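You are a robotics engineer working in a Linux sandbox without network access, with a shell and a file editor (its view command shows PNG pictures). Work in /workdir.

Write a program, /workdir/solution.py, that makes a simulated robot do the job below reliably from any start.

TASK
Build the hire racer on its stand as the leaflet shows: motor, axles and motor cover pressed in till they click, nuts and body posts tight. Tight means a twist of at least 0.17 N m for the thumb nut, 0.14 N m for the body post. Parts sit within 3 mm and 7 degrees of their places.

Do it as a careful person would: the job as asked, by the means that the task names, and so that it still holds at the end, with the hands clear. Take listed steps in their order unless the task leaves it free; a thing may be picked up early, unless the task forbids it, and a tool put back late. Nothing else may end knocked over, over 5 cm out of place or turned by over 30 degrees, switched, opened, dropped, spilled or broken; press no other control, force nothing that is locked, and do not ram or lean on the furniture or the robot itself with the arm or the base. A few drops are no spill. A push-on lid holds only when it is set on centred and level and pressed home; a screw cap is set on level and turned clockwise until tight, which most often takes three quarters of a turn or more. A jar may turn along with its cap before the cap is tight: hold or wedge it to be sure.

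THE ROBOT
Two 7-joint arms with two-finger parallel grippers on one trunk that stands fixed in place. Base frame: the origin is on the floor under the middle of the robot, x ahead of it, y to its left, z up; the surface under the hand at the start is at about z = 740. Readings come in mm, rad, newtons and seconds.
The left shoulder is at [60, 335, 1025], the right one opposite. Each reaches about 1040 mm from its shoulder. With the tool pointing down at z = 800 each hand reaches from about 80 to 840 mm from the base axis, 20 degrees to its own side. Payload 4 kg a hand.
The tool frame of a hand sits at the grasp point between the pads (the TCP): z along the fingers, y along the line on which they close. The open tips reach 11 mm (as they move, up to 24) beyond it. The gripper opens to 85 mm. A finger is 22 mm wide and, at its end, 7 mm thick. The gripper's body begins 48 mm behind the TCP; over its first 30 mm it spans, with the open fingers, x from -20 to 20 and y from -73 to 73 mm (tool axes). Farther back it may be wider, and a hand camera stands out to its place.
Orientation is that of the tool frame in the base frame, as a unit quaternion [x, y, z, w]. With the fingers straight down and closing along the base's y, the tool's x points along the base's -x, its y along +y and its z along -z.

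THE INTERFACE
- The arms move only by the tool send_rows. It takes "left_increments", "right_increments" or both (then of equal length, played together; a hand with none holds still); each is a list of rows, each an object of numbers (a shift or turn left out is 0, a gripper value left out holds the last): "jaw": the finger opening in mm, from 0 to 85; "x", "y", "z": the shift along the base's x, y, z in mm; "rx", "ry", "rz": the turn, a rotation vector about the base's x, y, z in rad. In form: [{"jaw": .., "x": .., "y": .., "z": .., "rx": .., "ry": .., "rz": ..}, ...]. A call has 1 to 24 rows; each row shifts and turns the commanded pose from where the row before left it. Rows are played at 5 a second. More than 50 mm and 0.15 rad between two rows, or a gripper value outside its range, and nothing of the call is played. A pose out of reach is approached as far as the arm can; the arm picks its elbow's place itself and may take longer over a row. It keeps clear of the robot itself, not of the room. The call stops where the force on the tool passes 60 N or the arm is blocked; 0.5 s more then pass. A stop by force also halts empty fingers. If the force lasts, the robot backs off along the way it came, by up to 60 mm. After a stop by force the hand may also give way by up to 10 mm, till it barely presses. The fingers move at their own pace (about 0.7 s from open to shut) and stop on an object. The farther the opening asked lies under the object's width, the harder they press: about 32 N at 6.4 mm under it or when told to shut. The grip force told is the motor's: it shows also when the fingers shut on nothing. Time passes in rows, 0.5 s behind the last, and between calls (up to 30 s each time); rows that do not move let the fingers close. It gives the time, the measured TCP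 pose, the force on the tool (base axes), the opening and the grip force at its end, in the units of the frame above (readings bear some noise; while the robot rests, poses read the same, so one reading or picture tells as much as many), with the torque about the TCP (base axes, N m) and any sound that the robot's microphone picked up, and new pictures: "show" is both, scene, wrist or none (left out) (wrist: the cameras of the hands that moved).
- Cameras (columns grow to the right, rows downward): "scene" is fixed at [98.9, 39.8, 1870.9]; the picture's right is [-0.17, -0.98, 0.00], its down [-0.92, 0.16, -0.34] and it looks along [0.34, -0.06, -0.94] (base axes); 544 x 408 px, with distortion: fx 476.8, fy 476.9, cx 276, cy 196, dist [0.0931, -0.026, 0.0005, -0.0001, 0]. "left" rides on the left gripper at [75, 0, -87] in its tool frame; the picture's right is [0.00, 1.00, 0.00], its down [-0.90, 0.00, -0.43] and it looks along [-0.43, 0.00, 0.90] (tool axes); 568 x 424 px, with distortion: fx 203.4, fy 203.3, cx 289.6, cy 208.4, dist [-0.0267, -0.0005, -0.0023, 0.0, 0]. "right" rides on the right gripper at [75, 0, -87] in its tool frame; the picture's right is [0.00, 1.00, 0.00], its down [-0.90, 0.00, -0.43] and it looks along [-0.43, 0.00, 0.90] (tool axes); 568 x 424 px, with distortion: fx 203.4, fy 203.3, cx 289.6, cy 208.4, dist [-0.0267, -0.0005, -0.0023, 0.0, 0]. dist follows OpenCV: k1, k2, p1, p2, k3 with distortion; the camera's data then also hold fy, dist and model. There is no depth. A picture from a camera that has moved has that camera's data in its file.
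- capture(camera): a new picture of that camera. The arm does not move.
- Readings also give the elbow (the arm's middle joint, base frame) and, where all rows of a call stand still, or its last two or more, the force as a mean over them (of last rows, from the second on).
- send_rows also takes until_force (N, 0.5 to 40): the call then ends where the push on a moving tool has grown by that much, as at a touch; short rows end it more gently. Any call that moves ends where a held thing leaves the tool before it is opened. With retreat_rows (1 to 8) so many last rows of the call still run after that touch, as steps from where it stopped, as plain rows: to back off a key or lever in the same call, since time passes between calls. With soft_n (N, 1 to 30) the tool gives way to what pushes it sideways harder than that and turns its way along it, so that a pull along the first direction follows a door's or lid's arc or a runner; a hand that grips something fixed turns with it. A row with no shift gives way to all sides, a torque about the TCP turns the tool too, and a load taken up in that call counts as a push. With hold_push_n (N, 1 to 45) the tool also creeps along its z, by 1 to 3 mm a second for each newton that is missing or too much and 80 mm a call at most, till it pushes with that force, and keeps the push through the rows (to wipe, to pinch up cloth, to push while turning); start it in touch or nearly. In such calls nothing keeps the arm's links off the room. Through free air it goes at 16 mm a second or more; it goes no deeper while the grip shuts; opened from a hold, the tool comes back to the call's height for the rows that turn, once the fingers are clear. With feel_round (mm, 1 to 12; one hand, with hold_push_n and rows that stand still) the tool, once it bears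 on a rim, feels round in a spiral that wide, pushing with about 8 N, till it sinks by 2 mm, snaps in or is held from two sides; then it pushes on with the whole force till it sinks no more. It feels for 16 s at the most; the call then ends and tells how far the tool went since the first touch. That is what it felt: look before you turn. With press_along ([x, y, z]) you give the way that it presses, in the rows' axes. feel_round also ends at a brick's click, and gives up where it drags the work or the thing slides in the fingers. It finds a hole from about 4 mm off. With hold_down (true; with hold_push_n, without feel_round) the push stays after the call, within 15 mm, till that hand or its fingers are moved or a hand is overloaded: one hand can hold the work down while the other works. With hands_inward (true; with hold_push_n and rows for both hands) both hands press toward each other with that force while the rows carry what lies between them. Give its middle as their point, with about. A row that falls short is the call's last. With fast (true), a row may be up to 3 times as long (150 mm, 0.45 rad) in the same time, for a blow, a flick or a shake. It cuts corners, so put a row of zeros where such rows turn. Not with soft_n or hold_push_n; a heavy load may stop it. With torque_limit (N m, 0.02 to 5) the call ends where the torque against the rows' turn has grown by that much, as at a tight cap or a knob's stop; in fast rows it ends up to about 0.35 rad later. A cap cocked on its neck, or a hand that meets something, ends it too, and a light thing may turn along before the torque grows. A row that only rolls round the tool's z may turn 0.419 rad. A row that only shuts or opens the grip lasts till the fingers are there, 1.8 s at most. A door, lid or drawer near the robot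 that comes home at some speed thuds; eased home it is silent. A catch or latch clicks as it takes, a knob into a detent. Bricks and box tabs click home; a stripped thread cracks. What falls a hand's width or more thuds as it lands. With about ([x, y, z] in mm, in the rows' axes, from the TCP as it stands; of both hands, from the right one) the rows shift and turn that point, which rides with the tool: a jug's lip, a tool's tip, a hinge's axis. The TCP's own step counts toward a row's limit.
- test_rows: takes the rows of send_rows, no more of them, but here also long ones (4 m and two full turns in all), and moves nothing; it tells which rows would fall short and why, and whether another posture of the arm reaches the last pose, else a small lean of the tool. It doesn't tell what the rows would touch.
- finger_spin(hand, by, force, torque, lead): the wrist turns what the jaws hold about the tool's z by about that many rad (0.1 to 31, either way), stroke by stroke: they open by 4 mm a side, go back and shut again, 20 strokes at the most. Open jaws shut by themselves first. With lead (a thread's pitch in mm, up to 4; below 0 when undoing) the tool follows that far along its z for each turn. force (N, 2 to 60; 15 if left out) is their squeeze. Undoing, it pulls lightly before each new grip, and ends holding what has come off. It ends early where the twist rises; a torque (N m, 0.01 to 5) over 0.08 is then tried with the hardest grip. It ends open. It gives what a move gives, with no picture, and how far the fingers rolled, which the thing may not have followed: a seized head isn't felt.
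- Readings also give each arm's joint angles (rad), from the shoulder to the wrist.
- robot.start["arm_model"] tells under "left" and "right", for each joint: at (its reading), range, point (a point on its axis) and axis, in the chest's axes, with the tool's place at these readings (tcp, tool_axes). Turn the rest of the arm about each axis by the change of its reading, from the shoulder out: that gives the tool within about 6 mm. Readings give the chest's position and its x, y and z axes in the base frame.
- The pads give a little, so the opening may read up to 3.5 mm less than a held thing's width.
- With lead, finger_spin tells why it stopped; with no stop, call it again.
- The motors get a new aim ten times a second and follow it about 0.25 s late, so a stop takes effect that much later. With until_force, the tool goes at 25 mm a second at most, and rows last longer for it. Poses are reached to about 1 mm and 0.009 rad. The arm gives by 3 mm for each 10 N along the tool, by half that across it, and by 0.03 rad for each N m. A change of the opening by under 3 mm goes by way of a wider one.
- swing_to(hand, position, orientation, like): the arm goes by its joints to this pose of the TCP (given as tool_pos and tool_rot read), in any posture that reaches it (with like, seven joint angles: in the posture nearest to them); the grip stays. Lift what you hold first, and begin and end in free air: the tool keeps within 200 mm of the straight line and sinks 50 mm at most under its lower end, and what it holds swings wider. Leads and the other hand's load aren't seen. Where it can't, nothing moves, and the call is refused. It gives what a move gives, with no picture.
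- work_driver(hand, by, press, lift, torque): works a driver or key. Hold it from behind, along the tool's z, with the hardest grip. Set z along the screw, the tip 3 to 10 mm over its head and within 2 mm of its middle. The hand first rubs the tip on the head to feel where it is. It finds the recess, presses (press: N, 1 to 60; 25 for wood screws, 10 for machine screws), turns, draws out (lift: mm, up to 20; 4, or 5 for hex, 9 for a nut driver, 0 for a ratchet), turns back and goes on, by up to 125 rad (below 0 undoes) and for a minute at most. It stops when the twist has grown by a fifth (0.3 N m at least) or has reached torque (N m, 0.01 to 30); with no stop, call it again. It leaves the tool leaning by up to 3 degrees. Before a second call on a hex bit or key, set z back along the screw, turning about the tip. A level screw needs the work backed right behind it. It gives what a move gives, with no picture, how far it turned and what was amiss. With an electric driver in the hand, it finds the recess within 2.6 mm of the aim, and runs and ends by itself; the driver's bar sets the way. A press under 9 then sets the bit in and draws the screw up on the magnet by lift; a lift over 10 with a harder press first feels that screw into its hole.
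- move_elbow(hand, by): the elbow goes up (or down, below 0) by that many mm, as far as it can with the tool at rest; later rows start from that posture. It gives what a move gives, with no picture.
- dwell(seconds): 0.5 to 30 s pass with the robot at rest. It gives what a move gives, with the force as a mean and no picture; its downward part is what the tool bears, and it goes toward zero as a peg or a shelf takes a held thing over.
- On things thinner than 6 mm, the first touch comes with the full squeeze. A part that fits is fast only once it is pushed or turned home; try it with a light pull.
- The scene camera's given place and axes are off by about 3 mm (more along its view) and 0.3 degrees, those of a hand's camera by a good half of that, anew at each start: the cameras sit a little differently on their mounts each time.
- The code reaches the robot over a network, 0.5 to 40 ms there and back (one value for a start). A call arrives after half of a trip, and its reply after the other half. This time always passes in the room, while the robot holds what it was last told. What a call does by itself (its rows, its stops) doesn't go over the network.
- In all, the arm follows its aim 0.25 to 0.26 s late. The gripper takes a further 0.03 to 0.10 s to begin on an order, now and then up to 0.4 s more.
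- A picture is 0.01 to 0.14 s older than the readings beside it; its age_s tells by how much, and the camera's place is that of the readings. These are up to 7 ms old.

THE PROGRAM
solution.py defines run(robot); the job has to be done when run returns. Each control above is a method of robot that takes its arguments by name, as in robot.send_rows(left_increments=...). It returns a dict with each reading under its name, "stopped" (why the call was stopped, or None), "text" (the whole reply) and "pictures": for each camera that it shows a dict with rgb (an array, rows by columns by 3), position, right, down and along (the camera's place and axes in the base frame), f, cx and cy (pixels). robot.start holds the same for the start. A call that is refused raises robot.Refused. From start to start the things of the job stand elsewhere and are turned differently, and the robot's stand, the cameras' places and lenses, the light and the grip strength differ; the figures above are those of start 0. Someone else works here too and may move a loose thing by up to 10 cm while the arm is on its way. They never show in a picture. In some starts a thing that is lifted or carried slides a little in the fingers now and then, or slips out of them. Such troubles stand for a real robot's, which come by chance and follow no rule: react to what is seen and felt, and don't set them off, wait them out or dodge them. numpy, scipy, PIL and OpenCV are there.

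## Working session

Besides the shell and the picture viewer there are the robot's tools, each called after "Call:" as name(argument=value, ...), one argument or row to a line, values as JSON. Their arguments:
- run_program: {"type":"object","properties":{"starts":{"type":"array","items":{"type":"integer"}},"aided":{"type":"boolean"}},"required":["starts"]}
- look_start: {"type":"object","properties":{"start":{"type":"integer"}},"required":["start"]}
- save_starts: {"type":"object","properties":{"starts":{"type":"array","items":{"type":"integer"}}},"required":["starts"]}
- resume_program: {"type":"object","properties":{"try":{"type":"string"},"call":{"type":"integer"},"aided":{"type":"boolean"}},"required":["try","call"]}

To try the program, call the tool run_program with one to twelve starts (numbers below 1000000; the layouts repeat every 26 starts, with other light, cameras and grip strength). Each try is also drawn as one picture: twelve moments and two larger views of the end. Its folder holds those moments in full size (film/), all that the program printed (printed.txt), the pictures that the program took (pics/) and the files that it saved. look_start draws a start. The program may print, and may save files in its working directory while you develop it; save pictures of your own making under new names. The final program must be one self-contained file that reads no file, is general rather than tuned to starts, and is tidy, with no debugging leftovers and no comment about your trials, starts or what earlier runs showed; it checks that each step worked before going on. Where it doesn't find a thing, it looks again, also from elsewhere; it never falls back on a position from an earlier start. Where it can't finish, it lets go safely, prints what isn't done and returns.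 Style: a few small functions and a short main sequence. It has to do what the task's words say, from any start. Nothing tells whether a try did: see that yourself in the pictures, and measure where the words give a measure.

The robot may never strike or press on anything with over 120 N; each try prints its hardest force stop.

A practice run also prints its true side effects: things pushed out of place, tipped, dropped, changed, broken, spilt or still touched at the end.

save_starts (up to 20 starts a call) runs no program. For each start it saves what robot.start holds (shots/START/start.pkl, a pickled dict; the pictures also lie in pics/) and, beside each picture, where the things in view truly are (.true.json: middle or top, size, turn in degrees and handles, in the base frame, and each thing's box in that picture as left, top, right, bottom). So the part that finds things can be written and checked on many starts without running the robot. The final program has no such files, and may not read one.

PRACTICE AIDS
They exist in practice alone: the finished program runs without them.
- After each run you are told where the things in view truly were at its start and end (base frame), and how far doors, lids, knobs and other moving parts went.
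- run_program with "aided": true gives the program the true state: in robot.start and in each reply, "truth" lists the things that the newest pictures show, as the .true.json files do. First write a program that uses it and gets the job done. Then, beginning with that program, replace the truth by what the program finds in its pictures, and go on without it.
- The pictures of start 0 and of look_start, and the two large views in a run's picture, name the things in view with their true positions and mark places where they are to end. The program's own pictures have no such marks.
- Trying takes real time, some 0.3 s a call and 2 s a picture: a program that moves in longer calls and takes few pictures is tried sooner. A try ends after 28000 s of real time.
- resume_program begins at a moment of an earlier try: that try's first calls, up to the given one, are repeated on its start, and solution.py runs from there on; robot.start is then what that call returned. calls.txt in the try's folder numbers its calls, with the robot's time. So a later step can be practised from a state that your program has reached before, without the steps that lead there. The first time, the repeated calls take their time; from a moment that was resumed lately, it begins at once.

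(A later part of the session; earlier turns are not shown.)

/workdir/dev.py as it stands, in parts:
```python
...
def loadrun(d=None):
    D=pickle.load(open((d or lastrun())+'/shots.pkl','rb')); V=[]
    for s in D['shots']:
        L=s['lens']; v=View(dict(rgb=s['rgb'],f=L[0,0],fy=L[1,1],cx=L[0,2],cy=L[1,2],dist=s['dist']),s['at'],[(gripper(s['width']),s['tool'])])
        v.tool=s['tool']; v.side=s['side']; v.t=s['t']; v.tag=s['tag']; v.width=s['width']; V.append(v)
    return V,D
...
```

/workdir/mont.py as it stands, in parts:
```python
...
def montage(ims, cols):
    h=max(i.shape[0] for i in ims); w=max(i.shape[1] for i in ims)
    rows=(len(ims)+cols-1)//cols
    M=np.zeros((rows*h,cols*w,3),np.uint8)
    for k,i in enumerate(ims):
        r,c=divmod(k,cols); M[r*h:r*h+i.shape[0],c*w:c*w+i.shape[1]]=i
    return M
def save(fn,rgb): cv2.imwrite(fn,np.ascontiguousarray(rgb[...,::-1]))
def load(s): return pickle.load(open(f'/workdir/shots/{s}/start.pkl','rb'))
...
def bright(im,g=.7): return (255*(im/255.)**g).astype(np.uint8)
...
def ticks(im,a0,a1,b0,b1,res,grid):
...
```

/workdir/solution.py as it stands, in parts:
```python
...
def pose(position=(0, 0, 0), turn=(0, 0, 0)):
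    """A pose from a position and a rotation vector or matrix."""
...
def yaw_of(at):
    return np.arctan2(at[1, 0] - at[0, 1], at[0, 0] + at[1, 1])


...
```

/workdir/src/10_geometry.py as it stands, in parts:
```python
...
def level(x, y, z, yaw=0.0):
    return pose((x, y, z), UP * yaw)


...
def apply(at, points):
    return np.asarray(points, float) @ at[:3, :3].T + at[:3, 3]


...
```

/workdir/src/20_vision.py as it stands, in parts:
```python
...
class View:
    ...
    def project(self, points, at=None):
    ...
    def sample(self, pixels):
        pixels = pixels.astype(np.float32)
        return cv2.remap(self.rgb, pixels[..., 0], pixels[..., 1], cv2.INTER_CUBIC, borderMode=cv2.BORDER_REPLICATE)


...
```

```bash
cd /workdir && cat explib.py exp0.py exp1.py dev.py
```

```text
TRUE = {"battery": ("short battery", 0), "servo": ("steering servo", 180), "speed controller": ("speed controller", 0), "receiver": ("radio receiver", 0),
        "transponder": ("lap transponder", 0), "battery brace": ("battery brace", 90), "bumper": ("foam bumper", -90), "aerial": ("aerial tube", 0),
        "motor": ("electric motor", 180), "rear axle": ("rear axle", 180), "front axle": ("front axle", 0), "motor cover": ("motor cover", 0),
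        "thumb nut": ("thumb nut", 0), "body post": ("body post", 0)}
REST = {"motor": 17.8, "rear axle": 27.6, "front axle": 25.6, "aerial": 8}
def true_poses(things, name):
    out = []
    for t in things:
        if t["name"] == TRUE[name][0]:
            at = level(*t["centre"][:2], TABLE + REST.get(name, 0), np.radians(t["yaw"] + TRUE[name][1]))
            m = SHAPES[name].middle
            out.append(at @ pose((-m[0], -m[1], 0)))
    return out
# name: seat, closing yaws, width, tip z, first contact above seat
P = {"battery": ((-50, 0, 33), (90, -90), 47, 10, 7.3), "motor": ((-110, 0, 52), (90, -90), 35.5, -9, 14), "rear axle": ((-147, 0, 54), (90, -90), 12, -6, 24),
     "motor cover": ((-127, 0, 71.5), (0, 180), 14, 4, 6.2), "receiver": ((16, -31, 33), (90, -90), 34, 8.5, 7.3), "speed controller": ((16, 29, 33), (90, -90), 36, 9, 7.3),
     "transponder": ((62, 43, 33), (0, 180), 16, 8.5, 7.3), "servo": ((72, 0, 33), (90, -90), 20, 12, 7.3), "battery brace": ((-50, 0, 58), (90, -90), 11, 4, 16),
     "thumb nut": ((-50, 59.5, 62), (0, 90, 180, -90), 23.4, 3.5, 13), "front axle": ((108, 0, 51), (90, -90), 16, -5, 15), "bumper": ((148, 0, 33), (90, -90), 41.5, 8, 29.5),
     "body post": ((148, 30, 53), (0, 90, 180, -90), 19.4, 4, 9.5), "aerial": ((60, -43, 35), (0, 90, 180, -90), 4.6, 75, 15.5)}
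def fmt(a): return np.round(np.r_[a[:3, 3], np.degrees(Rotation.from_matrix(a[:3, :3]).as_rotvec())], 2).tolist()
def margin(hand, at): return np.pi - abs(hand.wrist(at))
def lifted(at, z): return shifted(at, (0, 0, z - at[2, 3]))
def travel(hand, target, z=900, jaw=None):
    if hand.at[2, 3] < z - 5: hand.go(lifted(hand.at, z), rest=0)
    hand.go(lifted(target, z), jaw=jaw, rest=0); hand.go(target)
def park(hand): travel(hand, hand.upright((400, 450 * hand.sign, 980)), 980); joints(hand)
def joints(h): log('   q', h.reply[h.side + '_joint angles'], h.reply[h.side + '_elbow'], round(h.wrist(h.at), 2))
def calibrate(hand, car):
    views = []
    for x, y, yaw, z in ((-90, 35, 0.3, 125), (110, 0, 1.57, 115), (0, -35, 3.14, 125), (-110, 0, 4.6, 125)):
        yaw *= hand.sign
        spot = apply(car, (x, 0, z))
        hand.go(level(*spot, yaw) @ pose((35, 0, 0)) @ DOWN, rest=4)
        views.append(hand.look())
    for k in range(2):
        car, share, corr = fit(views, CHASSIS, car, (5, 5, 0, 0, 0, .05), reaches=(5, 3, 2, 1.5) if k == 0 else (1.5, 1.5), mount_slack=(2, 2, 2, .005, .005, .005))
        hand.mount = hand.mount @ corr
    log(hand.side, fmt(car), share, gap(MOUNT, hand.mount), np.round(hand.mount, 6).tolist())
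    return car
def pick(hand, name, at, car, seat=None, yaws=None):
    seat0, yaws0, width, tip, first = P[name]; TAG[0] = name
    goal = car @ pose(seat or seat0); shape = SHAPES[name]
    cx = 2.75 if name == "bumper" else 0
    cy = 10 * np.sign(at[1, 1]) if name == "battery brace" else 0
    grips = [level(cx, cy, tip + tip_reach(width), np.radians(y)) @ DOWN for y in yaws or yaws0]
    grip = max(grips, key=lambda g: min(margin(hand, at @ g), margin(hand, goal @ g)))
    travel(hand, at @ grip @ pose((-20, 0, -45 if name != "aerial" else -70)), jaw=85); hand.send([{"z": 0}] * 2)
    slack = (5, 5, 0, 0, .3 if name == "front axle" else 0, 0 if len(yaws0) == 4 else .1) if name != "aerial" else (5, 5, 0, .05, .05, 0)
    at2, share, _ = fit([hand.look()], shape, at, slack, [(CHASSIS, car)])
    log(name, "seen", fmt(inverse(at) @ at2), share)
    if name == "front axle": at = level(*at2[:3, 3], yaw_of(at2))
    else: at = at2
    hand.go(at @ grip @ pose((0, 0, -30)), jaw=width + (16 if name != "battery brace" else 7)); hand.settle(at @ grip @ pose((0, 0, -30)), 1)
    hand.go(at @ grip, until_force=15, rest=0); hand.settle(at @ grip, 1)
    hand.send([{"jaw": 0}]); note(hand, "shut"); hand.look()
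    held = inverse(hand.at) @ at
    hand.go(shifted(hand.at, (0, 0, 30)), step=15)
    return held, goal, grip
def carry(hand, name, held, goal, grip, car):
    first = P[name][4]; shape = SHAPES[name]; round_ = len(P[name][1]) == 4
    over = shifted(goal @ inverse(held), (0, 0, first + 20))
    travel(hand, over, z=900 if name != "aerial" else 960); hand.send([{"z": 0}] * 2)
    v = hand.look()
    best = []
    for dz in (0, 4, 8):
        alongx = abs((grip @ np.array([0, 1, 0, 0]))[0]) > .7
        slack = (.7, 4, 4, .06, .01, .01) if alongx else (4, .7, 4, .01, .06, .01)
        a, share, _ = fit([v], shape, shifted(v.tool @ held, (0, 0, -dz)), slack, [(CHASSIS, car)] + DONE, reaches=(5, 3, 2, 1.5))
        best.append((share - dz * .005, a))
    share, a = max(best, key=lambda b: b[0])
    a0, share0, _ = fit([v], shape, v.tool @ held, (1.5, 1.5, .01, .001, .001, .01), [(CHASSIS, car)] + DONE, reaches=(3, 2, 1.5))
    log("  tight", fmt(grip @ inverse(v.tool) @ a0), round(share0, 2), "free", fmt(grip @ inverse(v.tool) @ a), round(share, 2))
    a = a0
    log("  by table fit", fmt(grip @ held))
    global CAR
    c2, share, _ = fit([v], CHASSIS, car, (2, 2, 0, 0, 0, .02), [(shape, a)] + DONE, reaches=(2, 1.5))
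    log("car", fmt(inverse(car) @ c2), share); CAR = c2
    return inverse(v.tool) @ a
def insert(hand, name, held, goal, force=8):
    first = P[name][4]; end = goal @ inverse(held)
    over = shifted(end, (0, 0, first + 3))
    hand.go(over); hand.settle(over, .3); log("over", fmt(inverse(goal) @ hand.at @ held))
    hand.send([{"z": -2}] * int(first / 2 + 5), until_force=force); note(hand, "touch"); log("   at", fmt(inverse(goal) @ hand.at @ held))
    return end
def where(hand, held, goal, tag=""):
    note(hand, tag); log("   at", fmt(inverse(goal) @ hand.at @ held))
def release(hand, name, car, goal, extra=7):
    hand.send([{"jaw": P[name][2] + extra}]); note(hand, "open")
    hand.go(shifted(hand.at, (0, 0, 45 if name not in ("aerial", "body post") else 70)), step=20, rest=0); hand.send([{"jaw": 85}, {"z": 0}])
    a, share, _ = fit([hand.look()], SHAPES[name], goal, (2, 2, 2, .03, .03, .03), [(CHASSIS, car)] + DONE, reaches=(4, 2, 1.5))
    log(name, "placed", fmt(inverse(goal) @ a), round(share, 2)); DONE.append((SHAPES[name], goal))
DONE = []

def resumed(robot):
    L, R = Hand(robot, "left"), Hand(robot, "right")
    R.mount = np.array([[0.002012, -0.903895, -0.427769, 75.174731], [0.999994, 0.000659, 0.003312, -0.147494], [-0.002712, -0.427773, 0.903892, -87.495427], [0.0, 0.0, 0.0, 1.0]]); L.mount = np.array([[-5.4e-05, -0.901414, -0.432978, 74.665605], [1.0, -0.000332, 0.000568, 0.014222], [-0.000655, -0.432978, 0.901414, -86.626462], [0.0, 0.0, 0.0, 1.0]])
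    car = level(520, -50, TABLE, np.pi / 2)
    for n in ("battery", "motor", "rear axle", "motor cover", "speed controller", "transponder", "servo", "battery brace"): DONE.append((SHAPES[n], car @ pose(P[n][0])))
    return L, R, car
def truth(hand):
    r = hand.robot.capture(camera=hand.side)
    log("   T", *[f"{t['name'][-5:]} {t['centre']} y{t['yaw']} t{t['tilt']}" for t in r["truth"] if t["name"] in ("battery brace", "thumb nut", "body post", "aerial tube", "foam bumper", "front axle") and np.hypot(*(t["centre"][:2] - hand.at[:2, 3])) < 63])
def start_thread(R, name, at, car, seat):
    held, goal, grip = pick(R, name, at, car, seat=seat)
    goal = level(*goal[:3, 3], yaw_of(R.upright(goal[:3, 3], 3.0) @ held))
    held = carry(R, name, held, goal, grip, car); goal = CAR @ inverse(car) @ goal
    insert(R, name, held, goal, 3)
    R.turn(2, .14, hold_push_n=4); where(R, held, goal, "start"); joints(R)
    R.turn(4.28, .3, hold_push_n=4, torque_limit=.1); where(R, held, goal, "start2"); joints(R); truth(R)
    return held, goal
def strokes(R, name, n, back=6.28):
    w = P[name][2]
    for k in range(n):
        R.send([{"jaw": w + 9}]); R.turn(-back); R.send([{"jaw": w - 2}]); g = R.reply["right_gripper_force"]; a = R.roll + wrap(R.wrist(R.at) - R.roll)
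        R.turn(6.28, sink=.8, torque_limit=.08); back = a - (R.roll + wrap(R.wrist(R.at) - R.roll)); note(R, f"stroke {g} {back:.2f}"); truth(R)
        if R.reply["stopped"]: break
def tighten(R, t):
    R.read(R.robot.finger_spin(hand="right", by=4, force=15, torque=t, lead=.8)); note(R, "spin"); truth(R); joints(R)
def run(robot):
    L, R, car = resumed(robot)
    try:
        for h in (L, R):
            joints(h); h.swing(h.upright((400, 450 * h.sign, 980))); joints(h)
        name = "thumb nut"
        held1, goal1 = start_thread(R, name, level(363, -264, 740), car, (-50, 59.5, 62))
        strokes(R, name, 3); z1 = R.at[2, 3]; R.send([{"jaw": 36}]); R.send([{"z": 40}]); R.look()
        start_thread(R, name, level(641, -60, 740), car, (-50, -59.5, 62))
        strokes(R, name, 8); tighten(R, .22); R.send([{"z": 40}]); R.look()
        t = R.upright((*goal1[:2, 3], z1), 3.0); travel(R, t); R.settle(t, .8)
        strokes(R, name, 4, .01); tighten(R, .22); R.send([{"z": 40}]); R.look()
        for name, hand, at in (("front axle", R, level(396, -85, 765.6, np.radians(-5))), ("bumper", L, level(765, 287, 740, np.radians(22)) @ pose((-2.75, 0, 0)))):
            if hand is L: park(R)
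            held, goal, grip = pick(hand, name, at, car)
            if hand is L: hand.go(shifted(lifted(hand.at, 850), (-200, 0, 0)))
            held = carry(hand, name, held, goal, grip, car); goal = CAR @ inverse(car) @ goal
            insert(hand, name, held, goal, 4); truth(hand)
            if (inverse(goal) @ hand.at @ held)[2, 3] > 2.5:
                hand.send([{"z": 0}] * 3, hold_push_n=12, feel_round=3); where(hand, held, goal, "feel")
            hand.send([{"z": 0}] * 8, hold_push_n=12); where(hand, held, goal, "push"); truth(hand)
            release(hand, name, car, goal)
        park(L)
        name = "body post"
        for at, seat in ((level(419, -532, 740), (148, 30, 53)), (level(645, -191, 740), (148, -30, 53))):
            start_thread(R, name, at, car, seat)
            strokes(R, name, 9); tighten(R, .19); R.send([{"z": 35}] * 2); R.look()
        name = "aerial"
        held, goal, grip = pick(R, name, level(617, -264, 748), car)
        held = carry(R, name, held, goal, grip, car); goal = CAR @ inverse(car) @ goal
        insert(R, name, held, goal, 3); truth(R)
        R.send([{"z": 0}] * 8, hold_push_n=5); where(R, held, goal, "push"); truth(R)
        release(R, name, car, goal); park(R)
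    finally:
        dump()
import glob,sys,pickle
for f in sorted(glob.glob('/workdir/src/[12]*.py')): exec(compile(open(f).read(),f,'exec'))
from mont import montage,save,bright
def mkview(p,corr=None):
    R=np.array([p['right'],p['down'],p['along']]).T; u,_,v=np.linalg.svd(R); R=u@v
    tool=pose(p['tool'][0],R@MOUNT[:3,:3].T); at=tool@MOUNT
    if corr is not None: at=at@pose(corr[:3],corr[3:]*1e-3)
    v=View(p,at); v.tool=tool; return v
def overlay(view,scene,zoom=4,box=None,pad=12,reach=None):
    P=[]
    for k,(sh,at) in enumerate(scene):
        o=scene[:k]+scene[k+1:]
        i,px,n,st=visible_edges(view,sh,at,o); P.append(px)
    P=np.vstack(P)
    if box is None:
        if not len(P): return np.zeros((10,10,3),np.uint8)
        box=(*np.maximum(P.min(0)-pad,0).astype(int),*(P.max(0)+pad).astype(int))
    im=view.rgb[box[1]:box[3],box[0]:box[2]].astype(np.uint8)
    if zoom>20: zoom=zoom/max(im.shape[:2])
    im=bright(cv2.resize(im,None,fx=zoom,fy=zoom,interpolation=cv2.INTER_CUBIC))
    for q in (P-box[:2]+.5)*zoom-.5: cv2.circle(im,tuple(np.round(q*16).astype(int).tolist()),12,(0,255,0),-1,cv2.LINE_AA,4)
    return im
def shapefit(build,par,free,views,at,dof=(0,1,5),cam=False,reaches=(4,3,2,1.5,1.5),others=[],corr=None,verbose=True):
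    par=dict(par); corr=np.zeros(6) if corr is None else corr.copy(); dof=list(dof)
    for reach in reaches:
        sh=Shape(build(par)); M=[]
        for v in views:
            v.at=v.tool@MOUNT@pose(corr[:3],corr[3:]*1e-3)
            i,px,n,w=match_edges(v,sh,at,others,reach); ok=w>0; M.append((i[ok],px[ok],n[ok],w[ok]))
        def res(x):
            q=dict(par); q.update({k:par[k]+x[j] for j,k in enumerate(free)})
            ends=np.vstack([s.ends for s in build(q)]); pts=ends[sh.edge,0]+(ends[sh.edge,1]-ends[sh.edge,0])*sh.share[:,None]
            d=np.zeros(6); d[dof]=x[len(free):len(free)+len(dof)]; A=at@pose(d[:3],d[3:]*.01); c=corr+x[-6:] if cam else corr
            pts=apply(A,pts); C=MOUNT@pose(c[:3],c[3:]*1e-3)
            return np.concatenate([((v.project(pts[i],v.tool@C)-px)*n).sum(1)*w for v,(i,px,n,w) in zip(views,M)]+[x*.05]),q,A,c
        x=np.zeros(len(free)+len(dof)+6*cam); r0=res(x)[0]
        J=np.array([(res(e*.02)[0]-r0)/.02 for e in np.eye(len(x))]).T
        for it in range(8):
            r=r0+J@x; w=1/(1+(r/(reach/5))**2); H=J.T@(J*w[:,None]); x=-np.linalg.solve(H,J.T@(w*r0))
        r,par,at,corr=res(x)
    for v in views: v.at=v.tool@MOUNT@pose(corr[:3],corr[3:]*1e-3)
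    if verbose: print('n',len(r),'med',np.round(np.median(abs(r)),3),{k:round(float(par[k]),1) for k in free},np.round(at[:3,3],2),round(np.degrees(yaw_of(at)),2),np.round(corr,2))
    return par,at,corr
def lastrun(k=-1): return sorted(glob.glob('/workdir/runs/*'))[k]
def loadrun(d=None):
    D=pickle.load(open((d or lastrun())+'/shots.pkl','rb')); V=[]
    for s in D['shots']:
        L=s['lens']; v=View(dict(rgb=s['rgb'],f=L[0,0],fy=L[1,1],cx=L[0,2],cy=L[1,2],dist=s['dist']),s['at'],[(gripper(s['width']),s['tool'])])
        v.tool=s['tool']; v.side=s['side']; v.t=s['t']; v.tag=s['tag']; v.width=s['width']; V.append(v)
    return V,D
np.set_printoptions(precision=2,suppress=True,linewidth=160)
```

View /workdir/start0/pics/000_scene.png

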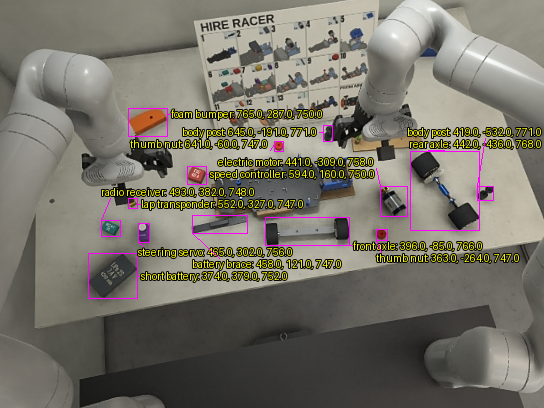

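```bash
cd /workdir && cat mont.py t.py; ls runs runs/009_start0 shots/1 shots/1/pics; python3 - <<'E'
import json
d=json.load(open('shots/1/pics/000_scene.true.json')) if __import__('os').path.exists('shots/1/pics/000_scene.true.json') else None
print(str(d)[:3000])
E
```

```text
import sys, pickle, numpy as np, cv2
def montage(ims, cols):
    h=max(i.shape[0] for i in ims); w=max(i.shape[1] for i in ims)
    rows=(len(ims)+cols-1)//cols
    M=np.zeros((rows*h,cols*w,3),np.uint8)
    for k,i in enumerate(ims):
        r,c=divmod(k,cols); M[r*h:r*h+i.shape[0],c*w:c*w+i.shape[1]]=i
    return M
def save(fn,rgb): cv2.imwrite(fn,np.ascontiguousarray(rgb[...,::-1]))
def load(s): return pickle.load(open(f'/workdir/shots/{s}/start.pkl','rb'))
def K(p): return np.array([[p['f'],0,p['cx']],[0,p.get('fy',p['f']),p['cy']],[0,0,1.]])
def Rc(p): return np.array([p['right'],p['down'],p['along']],float)
def ray(p,uv):
    n=cv2.undistortPoints(np.array(uv,float).reshape(-1,1,2),K(p),np.array(p['dist'],float)).reshape(-1,2)
    return np.c_[n,np.ones(len(n))]@Rc(p)
def onz(p,uv,z):
    r=ray(p,uv); o=np.array(p['position']); return o+r*((z-o[2])/r[:,2])[:,None]
def proj(p,X):
    c=(np.array(X,float).reshape(-1,3)-p['position'])@Rc(p).T
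    x,y=c[:,0]/c[:,2],c[:,1]/c[:,2]; k1,k2,p1,p2,k3=p['dist']; r2=x*x+y*y
    d=1+k1*r2+k2*r2*r2+k3*r2**3
    return np.c_[p['f']*(x*d+2*p1*x*y+p2*(r2+2*x*x))+p['cx'],p['fy']*(y*d+p1*(r2+2*y*y)+2*p2*x*y)+p['cy']]
def tri(ps,uvs):
    A=np.zeros((3,3));b=np.zeros(3)
    for p,uv in zip(ps,uvs):
        r=ray(p,uv)[0]; r/=np.linalg.norm(r); M=np.eye(3)-np.outer(r,r); A+=M; b+=M@np.array(p['position'])
    return np.linalg.solve(A,b)
def ortho(p,x0,x1,y0,y1,z,res):
    # picture right = -y, picture up = +x
    Y,X=np.meshgrid(np.arange(y1,y0,-res),np.arange(x1,x0,-res))
    q=proj(p,np.c_[X.ravel(),Y.ravel(),np.full(X.size,z)]).reshape(*X.shape,2).astype(np.float32)
    return cv2.remap(p['rgb'],q[...,0],q[...,1],cv2.INTER_CUBIC)
def bright(im,g=.7): return (255*(im/255.)**g).astype(np.uint8)
CAM=np.array([75,0,-87.]); CR=np.array([[0,1,0],[-.9026,0,-.4305],[-.4305,0,.9026]]).T
def fixed(p,dz=-0.,dc=0.):
    q=dict(p); t,R=p['tool']; q['position']=t+Rc(p).T@CR.T@CAM+dz*np.array(p['along']); q['cx']=p['cx']+dc; q['cy']=p['cy']+dc; return q
def plane(p,O,a,b,a0,a1,b0,b1,res,grid=10):
    """view on the plane O+u*a+v*b; u right, v up; with ticks"""
    U,V=np.meshgrid(np.arange(a0,a1,res),np.arange(b1,b0,-res))
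    q=proj(p,np.array(O)+U.reshape(-1,1)*np.array(a)+V.reshape(-1,1)*np.array(b)).reshape(*U.shape,2).astype(np.float32)
    im=bright(cv2.remap(p['rgb'],q[...,0],q[...,1],cv2.INTER_CUBIC))
    return ticks(im,a0,a1,b0,b1,res,grid) if grid else im
def ticks(im,a0,a1,b0,b1,res,grid):
    im=np.ascontiguousarray(im)
    us=np.arange(np.ceil(a0/grid)*grid,a1,grid); vs=np.arange(np.ceil(b0/grid)*grid,b1,grid)
    for u in us:
        x=int(round((u-a0)/res))
        for v in vs: cv2.circle(im,(x,int(round((b1-v)/res))),1,(255,0,255) if u and v else (0,255,0),-1)
        if grid/res>30 or int(u/grid)%2==0: cv2.putText(im,f'{u:.0f}',(x-12,12),0,.4,(255,0,0),1)
    for v in vs: cv2.putText(im,f'{v:.0f}',(0,int((b1-v)/res)+4),0,.4,(255,0,0),1)
    return im
from dev import *
L=[]
for s in (1,10):
    V,D=loadrun(f'runs/009_start{s}')
    L+=[V[i].rgb.astype(np.uint8)[:340] for i in (0,5,7)]
save('v/a.png',montage(L,3)[::1])
runs:
002_start1
004_start0
005_start0
006_start0
007_start0
008_start0
009_start0
009_start1
009_start10
009_start11
009_start2
009_start3
009_start4
009_start5
009_start6
009_start7
009_start8
009_start9
010_start0
010_start26
010_start52
011_start0
012_start0
013_start0
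014_start0

runs/009_start0:
calls.txt
film
film.png
pics
printed.txt
shots.pkl
solution.py

shots/1:
pics
start.pkl

shots/1/pics:
000_left.json
000_left.png
000_left.true.json
000_right.json
000_right.png
000_right.true.json
000_scene.json
000_scene.png
000_scene.true.json
{'time_s': 0.0, 'things': [{'name': 'short battery', 'centre': [588.0, 302.0, 752.0], 'size': [47.0, 96.0, 25.0], 'yaw': -152.0, 'tilt': 0, 'foot_top_z': [740.0, 765.0], 'box': [250, 136, 274, 157]}, {'name': 'steering servo', 'centre': [443.0, 416.0, 756.0], 'size': [20.0, 40.0, 32.0], 'yaw': -141.0, 'tilt': 0, 'foot_top_z': [740.0, 772.0], 'box': [208, 129, 221, 142]}, {'name': 'speed controller', 'centre': [388.0, 310.0, 750.0], 'size': [36.0, 32.0, 20.0], 'yaw': 30.0, 'tilt': 0, 'foot_top_z': [740.0, 760.0], 'box': [193, 149, 209, 162]}, {'name': 'radio receiver', 'centre': [563.0, 477.0, 748.0], 'size': [34.0, 24.0, 16.0], 'yaw': -171.0, 'tilt': 0, 'foot_top_z': [740.0, 756.0]}, {'name': 'lap transponder', 'centre': [389.0, 429.0, 747.0], 'size': [21.0, 16.0, 15.0], 'yaw': 98.0, 'tilt': 0, 'foot_top_z': [740.0, 755.0], 'box': [194, 134, 200, 141]}, {'name': 'battery brace', 'centre': [433.0, 191.0, 747.0], 'size': [136.0, 18.0, 14.0], 'yaw': 33.0, 'tilt': 0, 'foot_top_z': [740.0, 754.0], 'box': [202, 166, 241, 189]}, {'name': 'foam bumper', 'centre': [780.0, 404.0, 750.0], 'size': [128.0, 42.0, 20.0], 'yaw': 162.0, 'tilt': 0, 'foot_top_z': [740.0, 760.0], 'box': [297, 121, 319, 131]}, {'name': 'aerial tube', 'centre': [650.0, -184.0, 803.0], 'size': [7.0, 7.0, 110.0], 'yaw': -91.0, 'tilt': 2, 'foot_top_z': [748.0, 858.0], 'box': [340, 219, 348, 251]}, {'name': 'electric motor', 'centre': [454.0, -208.0, 758.0], 'size': [36.0, 71.0, 36.0], 'yaw': -88.0, 'tilt': 11, 'foot_top_z': [736.0, 779.0], 'box':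 [241, 266, 277, 289]}, {'name': 'rear axle', 'centre': [479.0, -371.0, 768.0], 'size': [56.0, 200.0, 56.0], 'yaw': -113.0, 'tilt': 7, 'foot_top_z': [736.0, 799.0], 'box': [235, 316, 350, 362]}, {'name': 'front axle', 'centre': [417.0, 24.0, 766.0], 'size': [52.0, 196.0, 52.0], 'yaw': -13.0, 'tilt': 8, 'foot_top_z': [737.0, 795.0], 'box': [211, 178, 237, 243]}, {'name': 'motor cover', 'centre': [562.0, -172.0, 748.0], 'size': [62.0, 71.0, 16.0], 'yaw': 12.0, 'tilt': 0, 'foot_top_z': [740.0, 756.0], 'box': [284, 246, 321, 276]}, {'name': 'thumb nut', 'centre': [675.0, -114.0, 747.0], 'size': [24.0, 24.0, 14.0], 'yaw': -124.0, 'tilt': 0, 'foot_top_z': [740.0, 754.0], 'box': [334, 228, 344, 237]}, {'name': 'thumb nut', 'centre': [839.0, -180.0, 747.0], 'size': [24.0, 24.0, 14.0], 'yaw': -94.0, 'tilt': 0, 'foot_top_z': [740.0, 754.0], 'box': [410, 235, 422, 245]}, {'name': 'body post', 'centre': [755.0, -158.0, 771.0], 'size': [20.0, 20.0, 62.0], 'yaw': -22.0, 'tilt': 0, 'foot_top_z': [740.0, 802.0], 'box': [373, 221, 386, 245]}, {'name': 'body post', 'centre': [656.0, -382.0, 771.0], 'size': [20.0, 20.0, 62.0], 'yaw': -171.0, 'tilt': 0, 'foot_top_z': [740.0, 802.0], 'box': [376, 309, 392, 336]}]}
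```

```bash
cd /workdir && tail -32 runs/009_start0/solution.py; cat > t.py <<'E'
from dev import *
V,D=loadrun('runs/009_start3')
print(D.keys())
for v in V: print(v.side,v.tool[:3,3],np.degrees(yaw_of(v.tool@pose(turn=np.diag([-1.,1,-1])))),v.rgb.shape,v.lens[0,0])
save('v/a.png',montage([v.rgb.astype(np.uint8) for v in V[:6]],3))
E
python3 t.py
```

```text
        view = View(picture, tool @ self.mount, [(gripper(self.width), tool)])
        view.tool = tool
        return view


# ---- development only
import pickle, time
SHOTS = []
SKIP = ("_tool_pos", "_tool_rot", "_contact_force", "_moment", "_gripper_", "_joint angles", "_elbow", "chest ", "t: ", "joints allow", "_mean force")
def note(hand, tag=""):
    r = hand.reply; s = hand.side
    extra = " | ".join(l for l in r["text"].split("\n") if not any(k in l[:24] for k in SKIP))
    print(f"{tag} t={r.get('t')} {s[0]} p={r[s+'_tool_pos']} F={r[s+'_contact_force']} M={r[s+'_moment']} w={hand.width} g={r[s+'_gripper_force']} q7={hand.roll} {extra}")
_look = Hand.look
def _look2(self):
    v = _look(self)
    SHOTS.append(dict(rgb=v.rgb.astype(np.uint8), at=v.at.copy(), tool=v.tool, lens=v.lens, dist=v.dist, width=self.width, side=self.side, t=self.reply.get("t"), tag=TAG[0]))
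    return v
TAG = [""]
Hand.look = _look2
def dump(**more):
    pickle.dump(dict(shots=SHOTS, **more), open("shots.pkl", "wb"))
def run(robot):
    hands = [Hand(robot, "left"), Hand(robot, "right")]
    for x, y in ((400, 150), (400, 420), (670, 420), (670, 150)):
        rows = [h.rows_to(h.at, level(x, y * h.sign, 1040, 0.1 * h.sign) @ DOWN) for h in hands]
        n = max(map(len, rows)) + 2
        rows = [r + [{"z": 0}] * (n - len(r)) for r in rows]
        reply = robot.send_rows(left_increments=rows[0], right_increments=rows[1])
        for h in hands:
            h.read(reply); note(h); h.look()
    dump()
dict_keys(['shots'])
left [ 400.   149.  1041.2] 5.540056033077916 (424, 568, 3) 203.4
right [ 398.1 -149.1 1040.4] -5.971047426671555 (424, 568, 3) 203.4
left [ 400.8  417.3 1036.9] 5.864449577740623 (424, 568, 3) 203.4
right [ 399.3 -421.  1040.4] -5.7334392935589875 (424, 568, 3) 203.4
left [ 667.9  428.9 1044.5] 5.445284349569149 (424, 568, 3) 203.4
right [ 675.6 -420.1 1036.3] -5.8264730537666 (424, 568, 3) 203.4
left [ 671.9  145.7 1039.7] 5.934252644953671 (424, 568, 3) 203.4
right [ 666.6 -148.6 1042.1] -5.849791492205754 (424, 568, 3) 203.4
```

View /workdir/v/a.png

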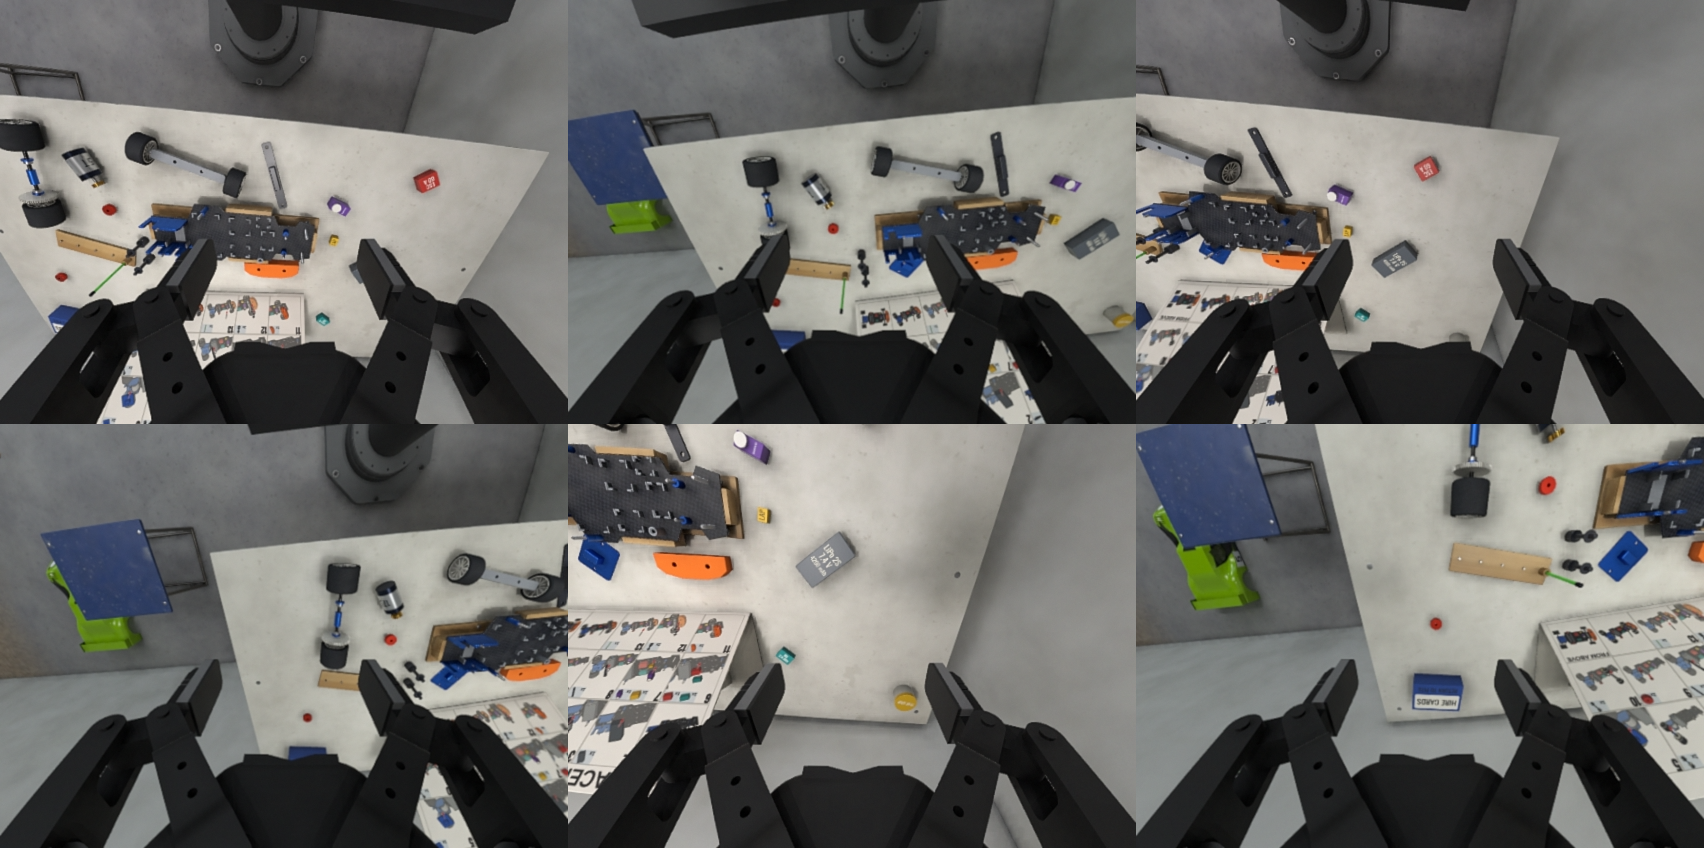

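```bash
cd /workdir && cat > truth.py <<'E'
import json,glob,numpy as np
def things(s):
    out=[]
    for f in sorted(glob.glob(f'/workdir/shots/{s}/pics/*.true.json')):
        for t in json.load(open(f))['things']:
            if not any(t['name']==o['name'] and np.allclose(t['centre'],o['centre'],atol=2) for o in out): out.append(t)
    return out
E
python3 - <<'E'
from truth import *
import collections
S=collections.defaultdict(set)
for s in range(26):
    T=things(s)
    for t in T: S[t['name']].add(tuple(t['size']))
    far=[(t['name'][-6:],int(min(np.hypot(t['centre'][0]-60,t['centre'][1]-y) for y in (335,-335)))) for t in T]
    print(s,len(T),[f"{t['name'][:7]}:{t['tilt']}" for t in T if t['tilt']>2],[f for f in far if f[1]>700])
print({k:v for k,v in S.items()})
E
grep -h -i "motor" runs/010_start0/printed.txt | head -5 | cut -c1-200; ls runs/014_start0 runs/014_start0/film | head -30
```

```text
0 16 ['electri:11', 'rear ax:7', 'front a:8'] [('bumper', 706), (' cover', 719)]
1 16 ['electri:11', 'rear ax:7', 'front a:8'] [('bumper', 723), ('mb nut', 794), ('y post', 717)]
2 16 ['electri:11', 'rear ax:7', 'front a:8'] []
3 16 ['electri:11', 'rear ax:7', 'front a:8'] [('ceiver', 786), ('mb nut', 705)]
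4 16 ['electri:11', 'rear ax:7', 'front a:8'] [('bumper', 750)]
5 16 ['electri:11', 'rear ax:7', 'front a:8'] [('ceiver', 714), ('mb nut', 738)]
6 16 ['electri:11', 'rear ax:7', 'front a:8'] [('ceiver', 739), ('bumper', 731)]
7 16 ['electri:11', 'rear ax:7', 'front a:8'] [('attery', 765), ('ponder', 736), ('mb nut', 711), ('mb nut', 717)]
8 16 ['electri:11', 'rear ax:7', 'front a:8'] [(' cover', 715)]
9 16 ['electri:11', 'rear ax:7', 'front a:8'] [('attery', 716), ('bumper', 707), (' cover', 752)]
10 16 ['electri:11', 'rear ax:7', 'front a:8'] []
11 16 ['electri:11', 'rear ax:7', 'front a:8'] [('mb nut', 704)]
12 16 ['electri:11', 'rear ax:7', 'front a:8'] [('bumper', 727), (' cover', 784), ('y post', 764), ('y post', 706)]
13 16 ['electri:11', 'rear ax:7', 'front a:8', 'thumb n:19'] []
14 16 ['electri:11', 'rear ax:7', 'front a:8', 'body po:87'] [('mb nut', 737), ('mb nut', 728)]
15 16 ['electri:11', 'rear ax:7', 'front a:8'] []
16 16 ['electri:11', 'rear ax:7', 'front a:8', 'thumb n:20'] []
17 16 ['electri:11', 'rear ax:7', 'front a:8'] []
18 16 ['electri:11', 'rear ax:7', 'front a:8'] []
19 16 ['electri:11', 'rear ax:7', 'front a:8'] []
20 16 ['electri:11', 'rear ax:7', 'front a:8'] []
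21 16 ['electri:11', 'rear ax:7', 'front a:8'] [('mb nut', 733)]
22 16 ['electri:11', 'rear ax:7', 'front a:8'] []
23 16 ['electri:11', 'rear ax:7', 'front a:8'] []
24 16 ['electri:11', 'rear ax:7', 'front a:8'] [('attery', 732)]
25 16 ['electri:11', 'rear ax:7', 'front a:8'] []
{'short battery': {(47.0, 96.0, 25.0)}, 'steering servo': {(20.0, 40.0, 32.0)}, 'speed controller': {(36.0, 32.0, 20.0)}, 'radio receiver': {(34.0, 24.0, 16.0)}, 'lap transponder': {(21.0, 16.0, 15.0)}, 'battery brace': {(136.0, 18.0, 14.0)}, 'foam bumper': {(128.0, 42.0, 20.0)}, 'aerial tube': {(7.0, 7.0, 110.0)}, 'electric motor': {(36.0, 71.0, 36.0)}, 'rear axle': {(56.0, 200.0, 56.0)}, 'front axle': {(52.0, 196.0, 52.0)}, 'motor cover': {(62.0, 71.0, 16.0)}, 'thumb nut': {(24.0, 24.0, 14.0)}, 'body post': {(20.0, 20.0, 62.0)}}
runs/014_start0:
calls.txt
film
film.png
log.txt
pics
printed.txt
shots.pkl
solution.py

runs/014_start0/film:
00_367s.png
01_411s.png
02_437s.png
03_490s.png
04_548s.png
05_579s.png
06_642s.png
07_678s.png
08_757s.png
09_848s.png
10_894s.png
11_955s.png
```

```bash
cd /workdir && ls runs/010_start0 runs/010_start0/pics | head -20; ls runs/014_start0/pics | tail -5; grep -l -r "electric motor" runs --include=*.json --include=*.txt | head; python3 - <<'E'
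from dev import *
V,D=loadrun('runs/010_start0')
print([(i,v.tag[:6]) for i,v in enumerate(V)])
E
```

```text
runs/010_start0:
calls.txt
film
film.png
log.txt
pics
printed.txt
shots.pkl
solution.py

runs/010_start0/pics:
000_left.json
000_left.png
000_right.json
000_right.png
000_scene.json
000_scene.png
006_right.json
006_right.png
009_right.json
686_right.png
688_right.json
688_right.png
692_right.json
692_right.png
runs/006_start0/printed.txt
runs/007_start0/printed.txt
runs/005_start0/printed.txt
[(0, ''), (1, ''), (2, ''), (3, ''), (4, ''), (5, ''), (6, ''), (7, ''), (8, 'batter'), (9, 'batter'), (10, 'batter'), (11, 'batter'), (12, 'motor'), (13, 'motor'), (14, 'motor'), (15, 'motor'), (16, 'rear a'), (17, 'rear a'), (18, 'rear a'), (19, 'rear a'), (20, 'motor '), (21, 'motor '), (22, 'motor '), (23, 'motor '), (24, 'receiv'), (25, 'receiv'), (26, 'receiv'), (27, 'receiv'), (28, 'speed '), (29, 'speed '), (30, 'speed '), (31, 'speed '), (32, 'transp'), (33, 'transp'), (34, 'transp'), (35, 'transp'), (36, 'servo'), (37, 'servo'), (38, 'servo'), (39, 'servo'), (40, 'batter'), (41, 'batter'), (42, 'batter'), (43, 'batter')]
```

```bash
cd /workdir && cat > t.py <<'E'
from dev import *
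V,D=loadrun('runs/010_start0')
L=[bright(cv2.resize(V[i].rgb.astype(np.uint8)[90:330,150:430],None,fx=2,fy=2,interpolation=cv2.INTER_CUBIC)) for i in (12,15,16,19,20,40)]
save('v/a.png',montage(L,3))
E
python3 t.py
```

```text
(no output)
```

View /workdir/v/a.png

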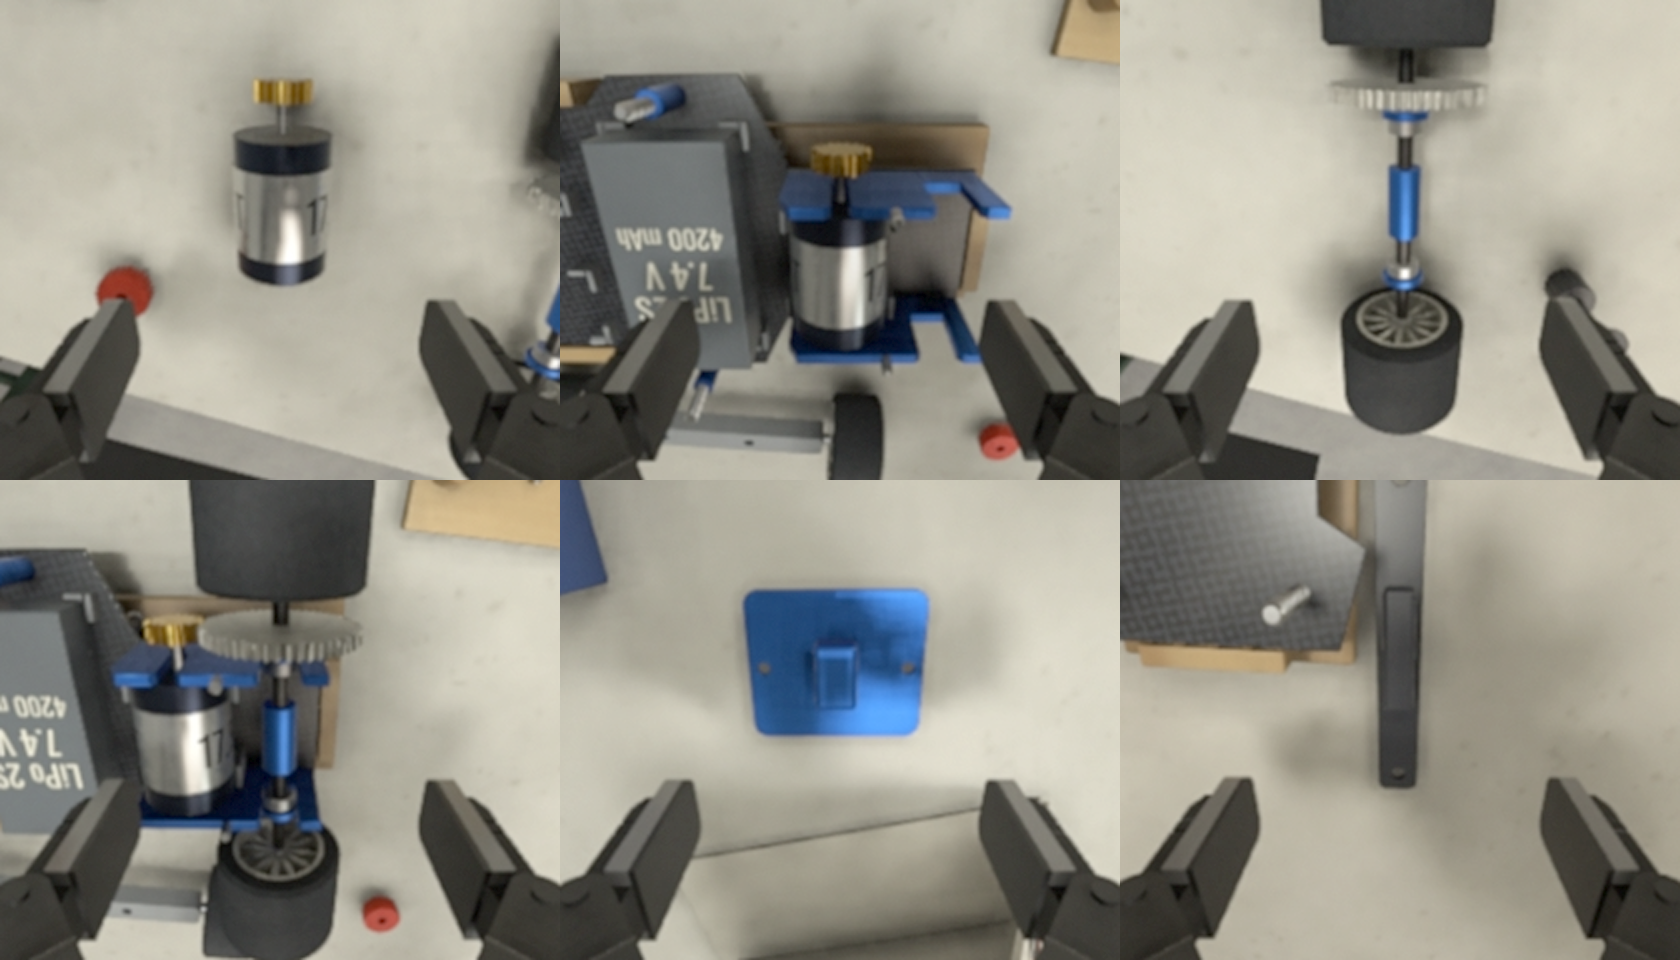

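```bash
cd /workdir && cat > t.py <<'E'
from dev import *
V,D=loadrun('runs/014_start0')
print([(i,v.tag[:6]) for i,v in enumerate(V)])
W,D=loadrun('runs/009_start0')
def plane(v,at,a0,a1,b0,b1,res):
    U,Vv=np.meshgrid(np.arange(a0,a1,res),np.arange(b1,b0,-res))
    q=v.project(apply(at,np.c_[U.ravel(),Vv.ravel(),0*U.ravel()])).reshape(*U.shape,2)
    from mont import ticks
    return ticks(bright(np.clip(v.sample(q),0,255).astype(np.uint8)),a0,a1,b0,b1,res,20)
i=[k for k,v in enumerate(V) if v.tag=='aerial'][0]
rack=level(608,-341,748,np.radians(-95))
L=[plane(V[i],rack,-130,130,-60,60,.4),plane(W[5],rack,-130,130,-60,60,.4),V[i].rgb.astype(np.uint8)[:300],W[7].rgb.astype(np.uint8)[124:]]
save('v/a.png',montage(L,2))
E
python3 t.py
```

```text
[(0, 'thumb '), (1, 'thumb '), (2, 'thumb '), (3, 'thumb '), (4, 'thumb '), (5, 'thumb '), (6, 'thumb '), (7, 'thumb '), (8, 'thumb '), (9, 'front '), (10, 'front '), (11, 'front '), (12, 'front '), (13, 'bumper'), (14, 'bumper'), (15, 'bumper'), (16, 'bumper'), (17, 'body p'), (18, 'body p'), (19, 'body p'), (20, 'body p'), (21, 'body p'), (22, 'body p'), (23, 'body p'), (24, 'body p'), (25, 'aerial'), (26, 'aerial'), (27, 'aerial'), (28, 'aerial')]
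```

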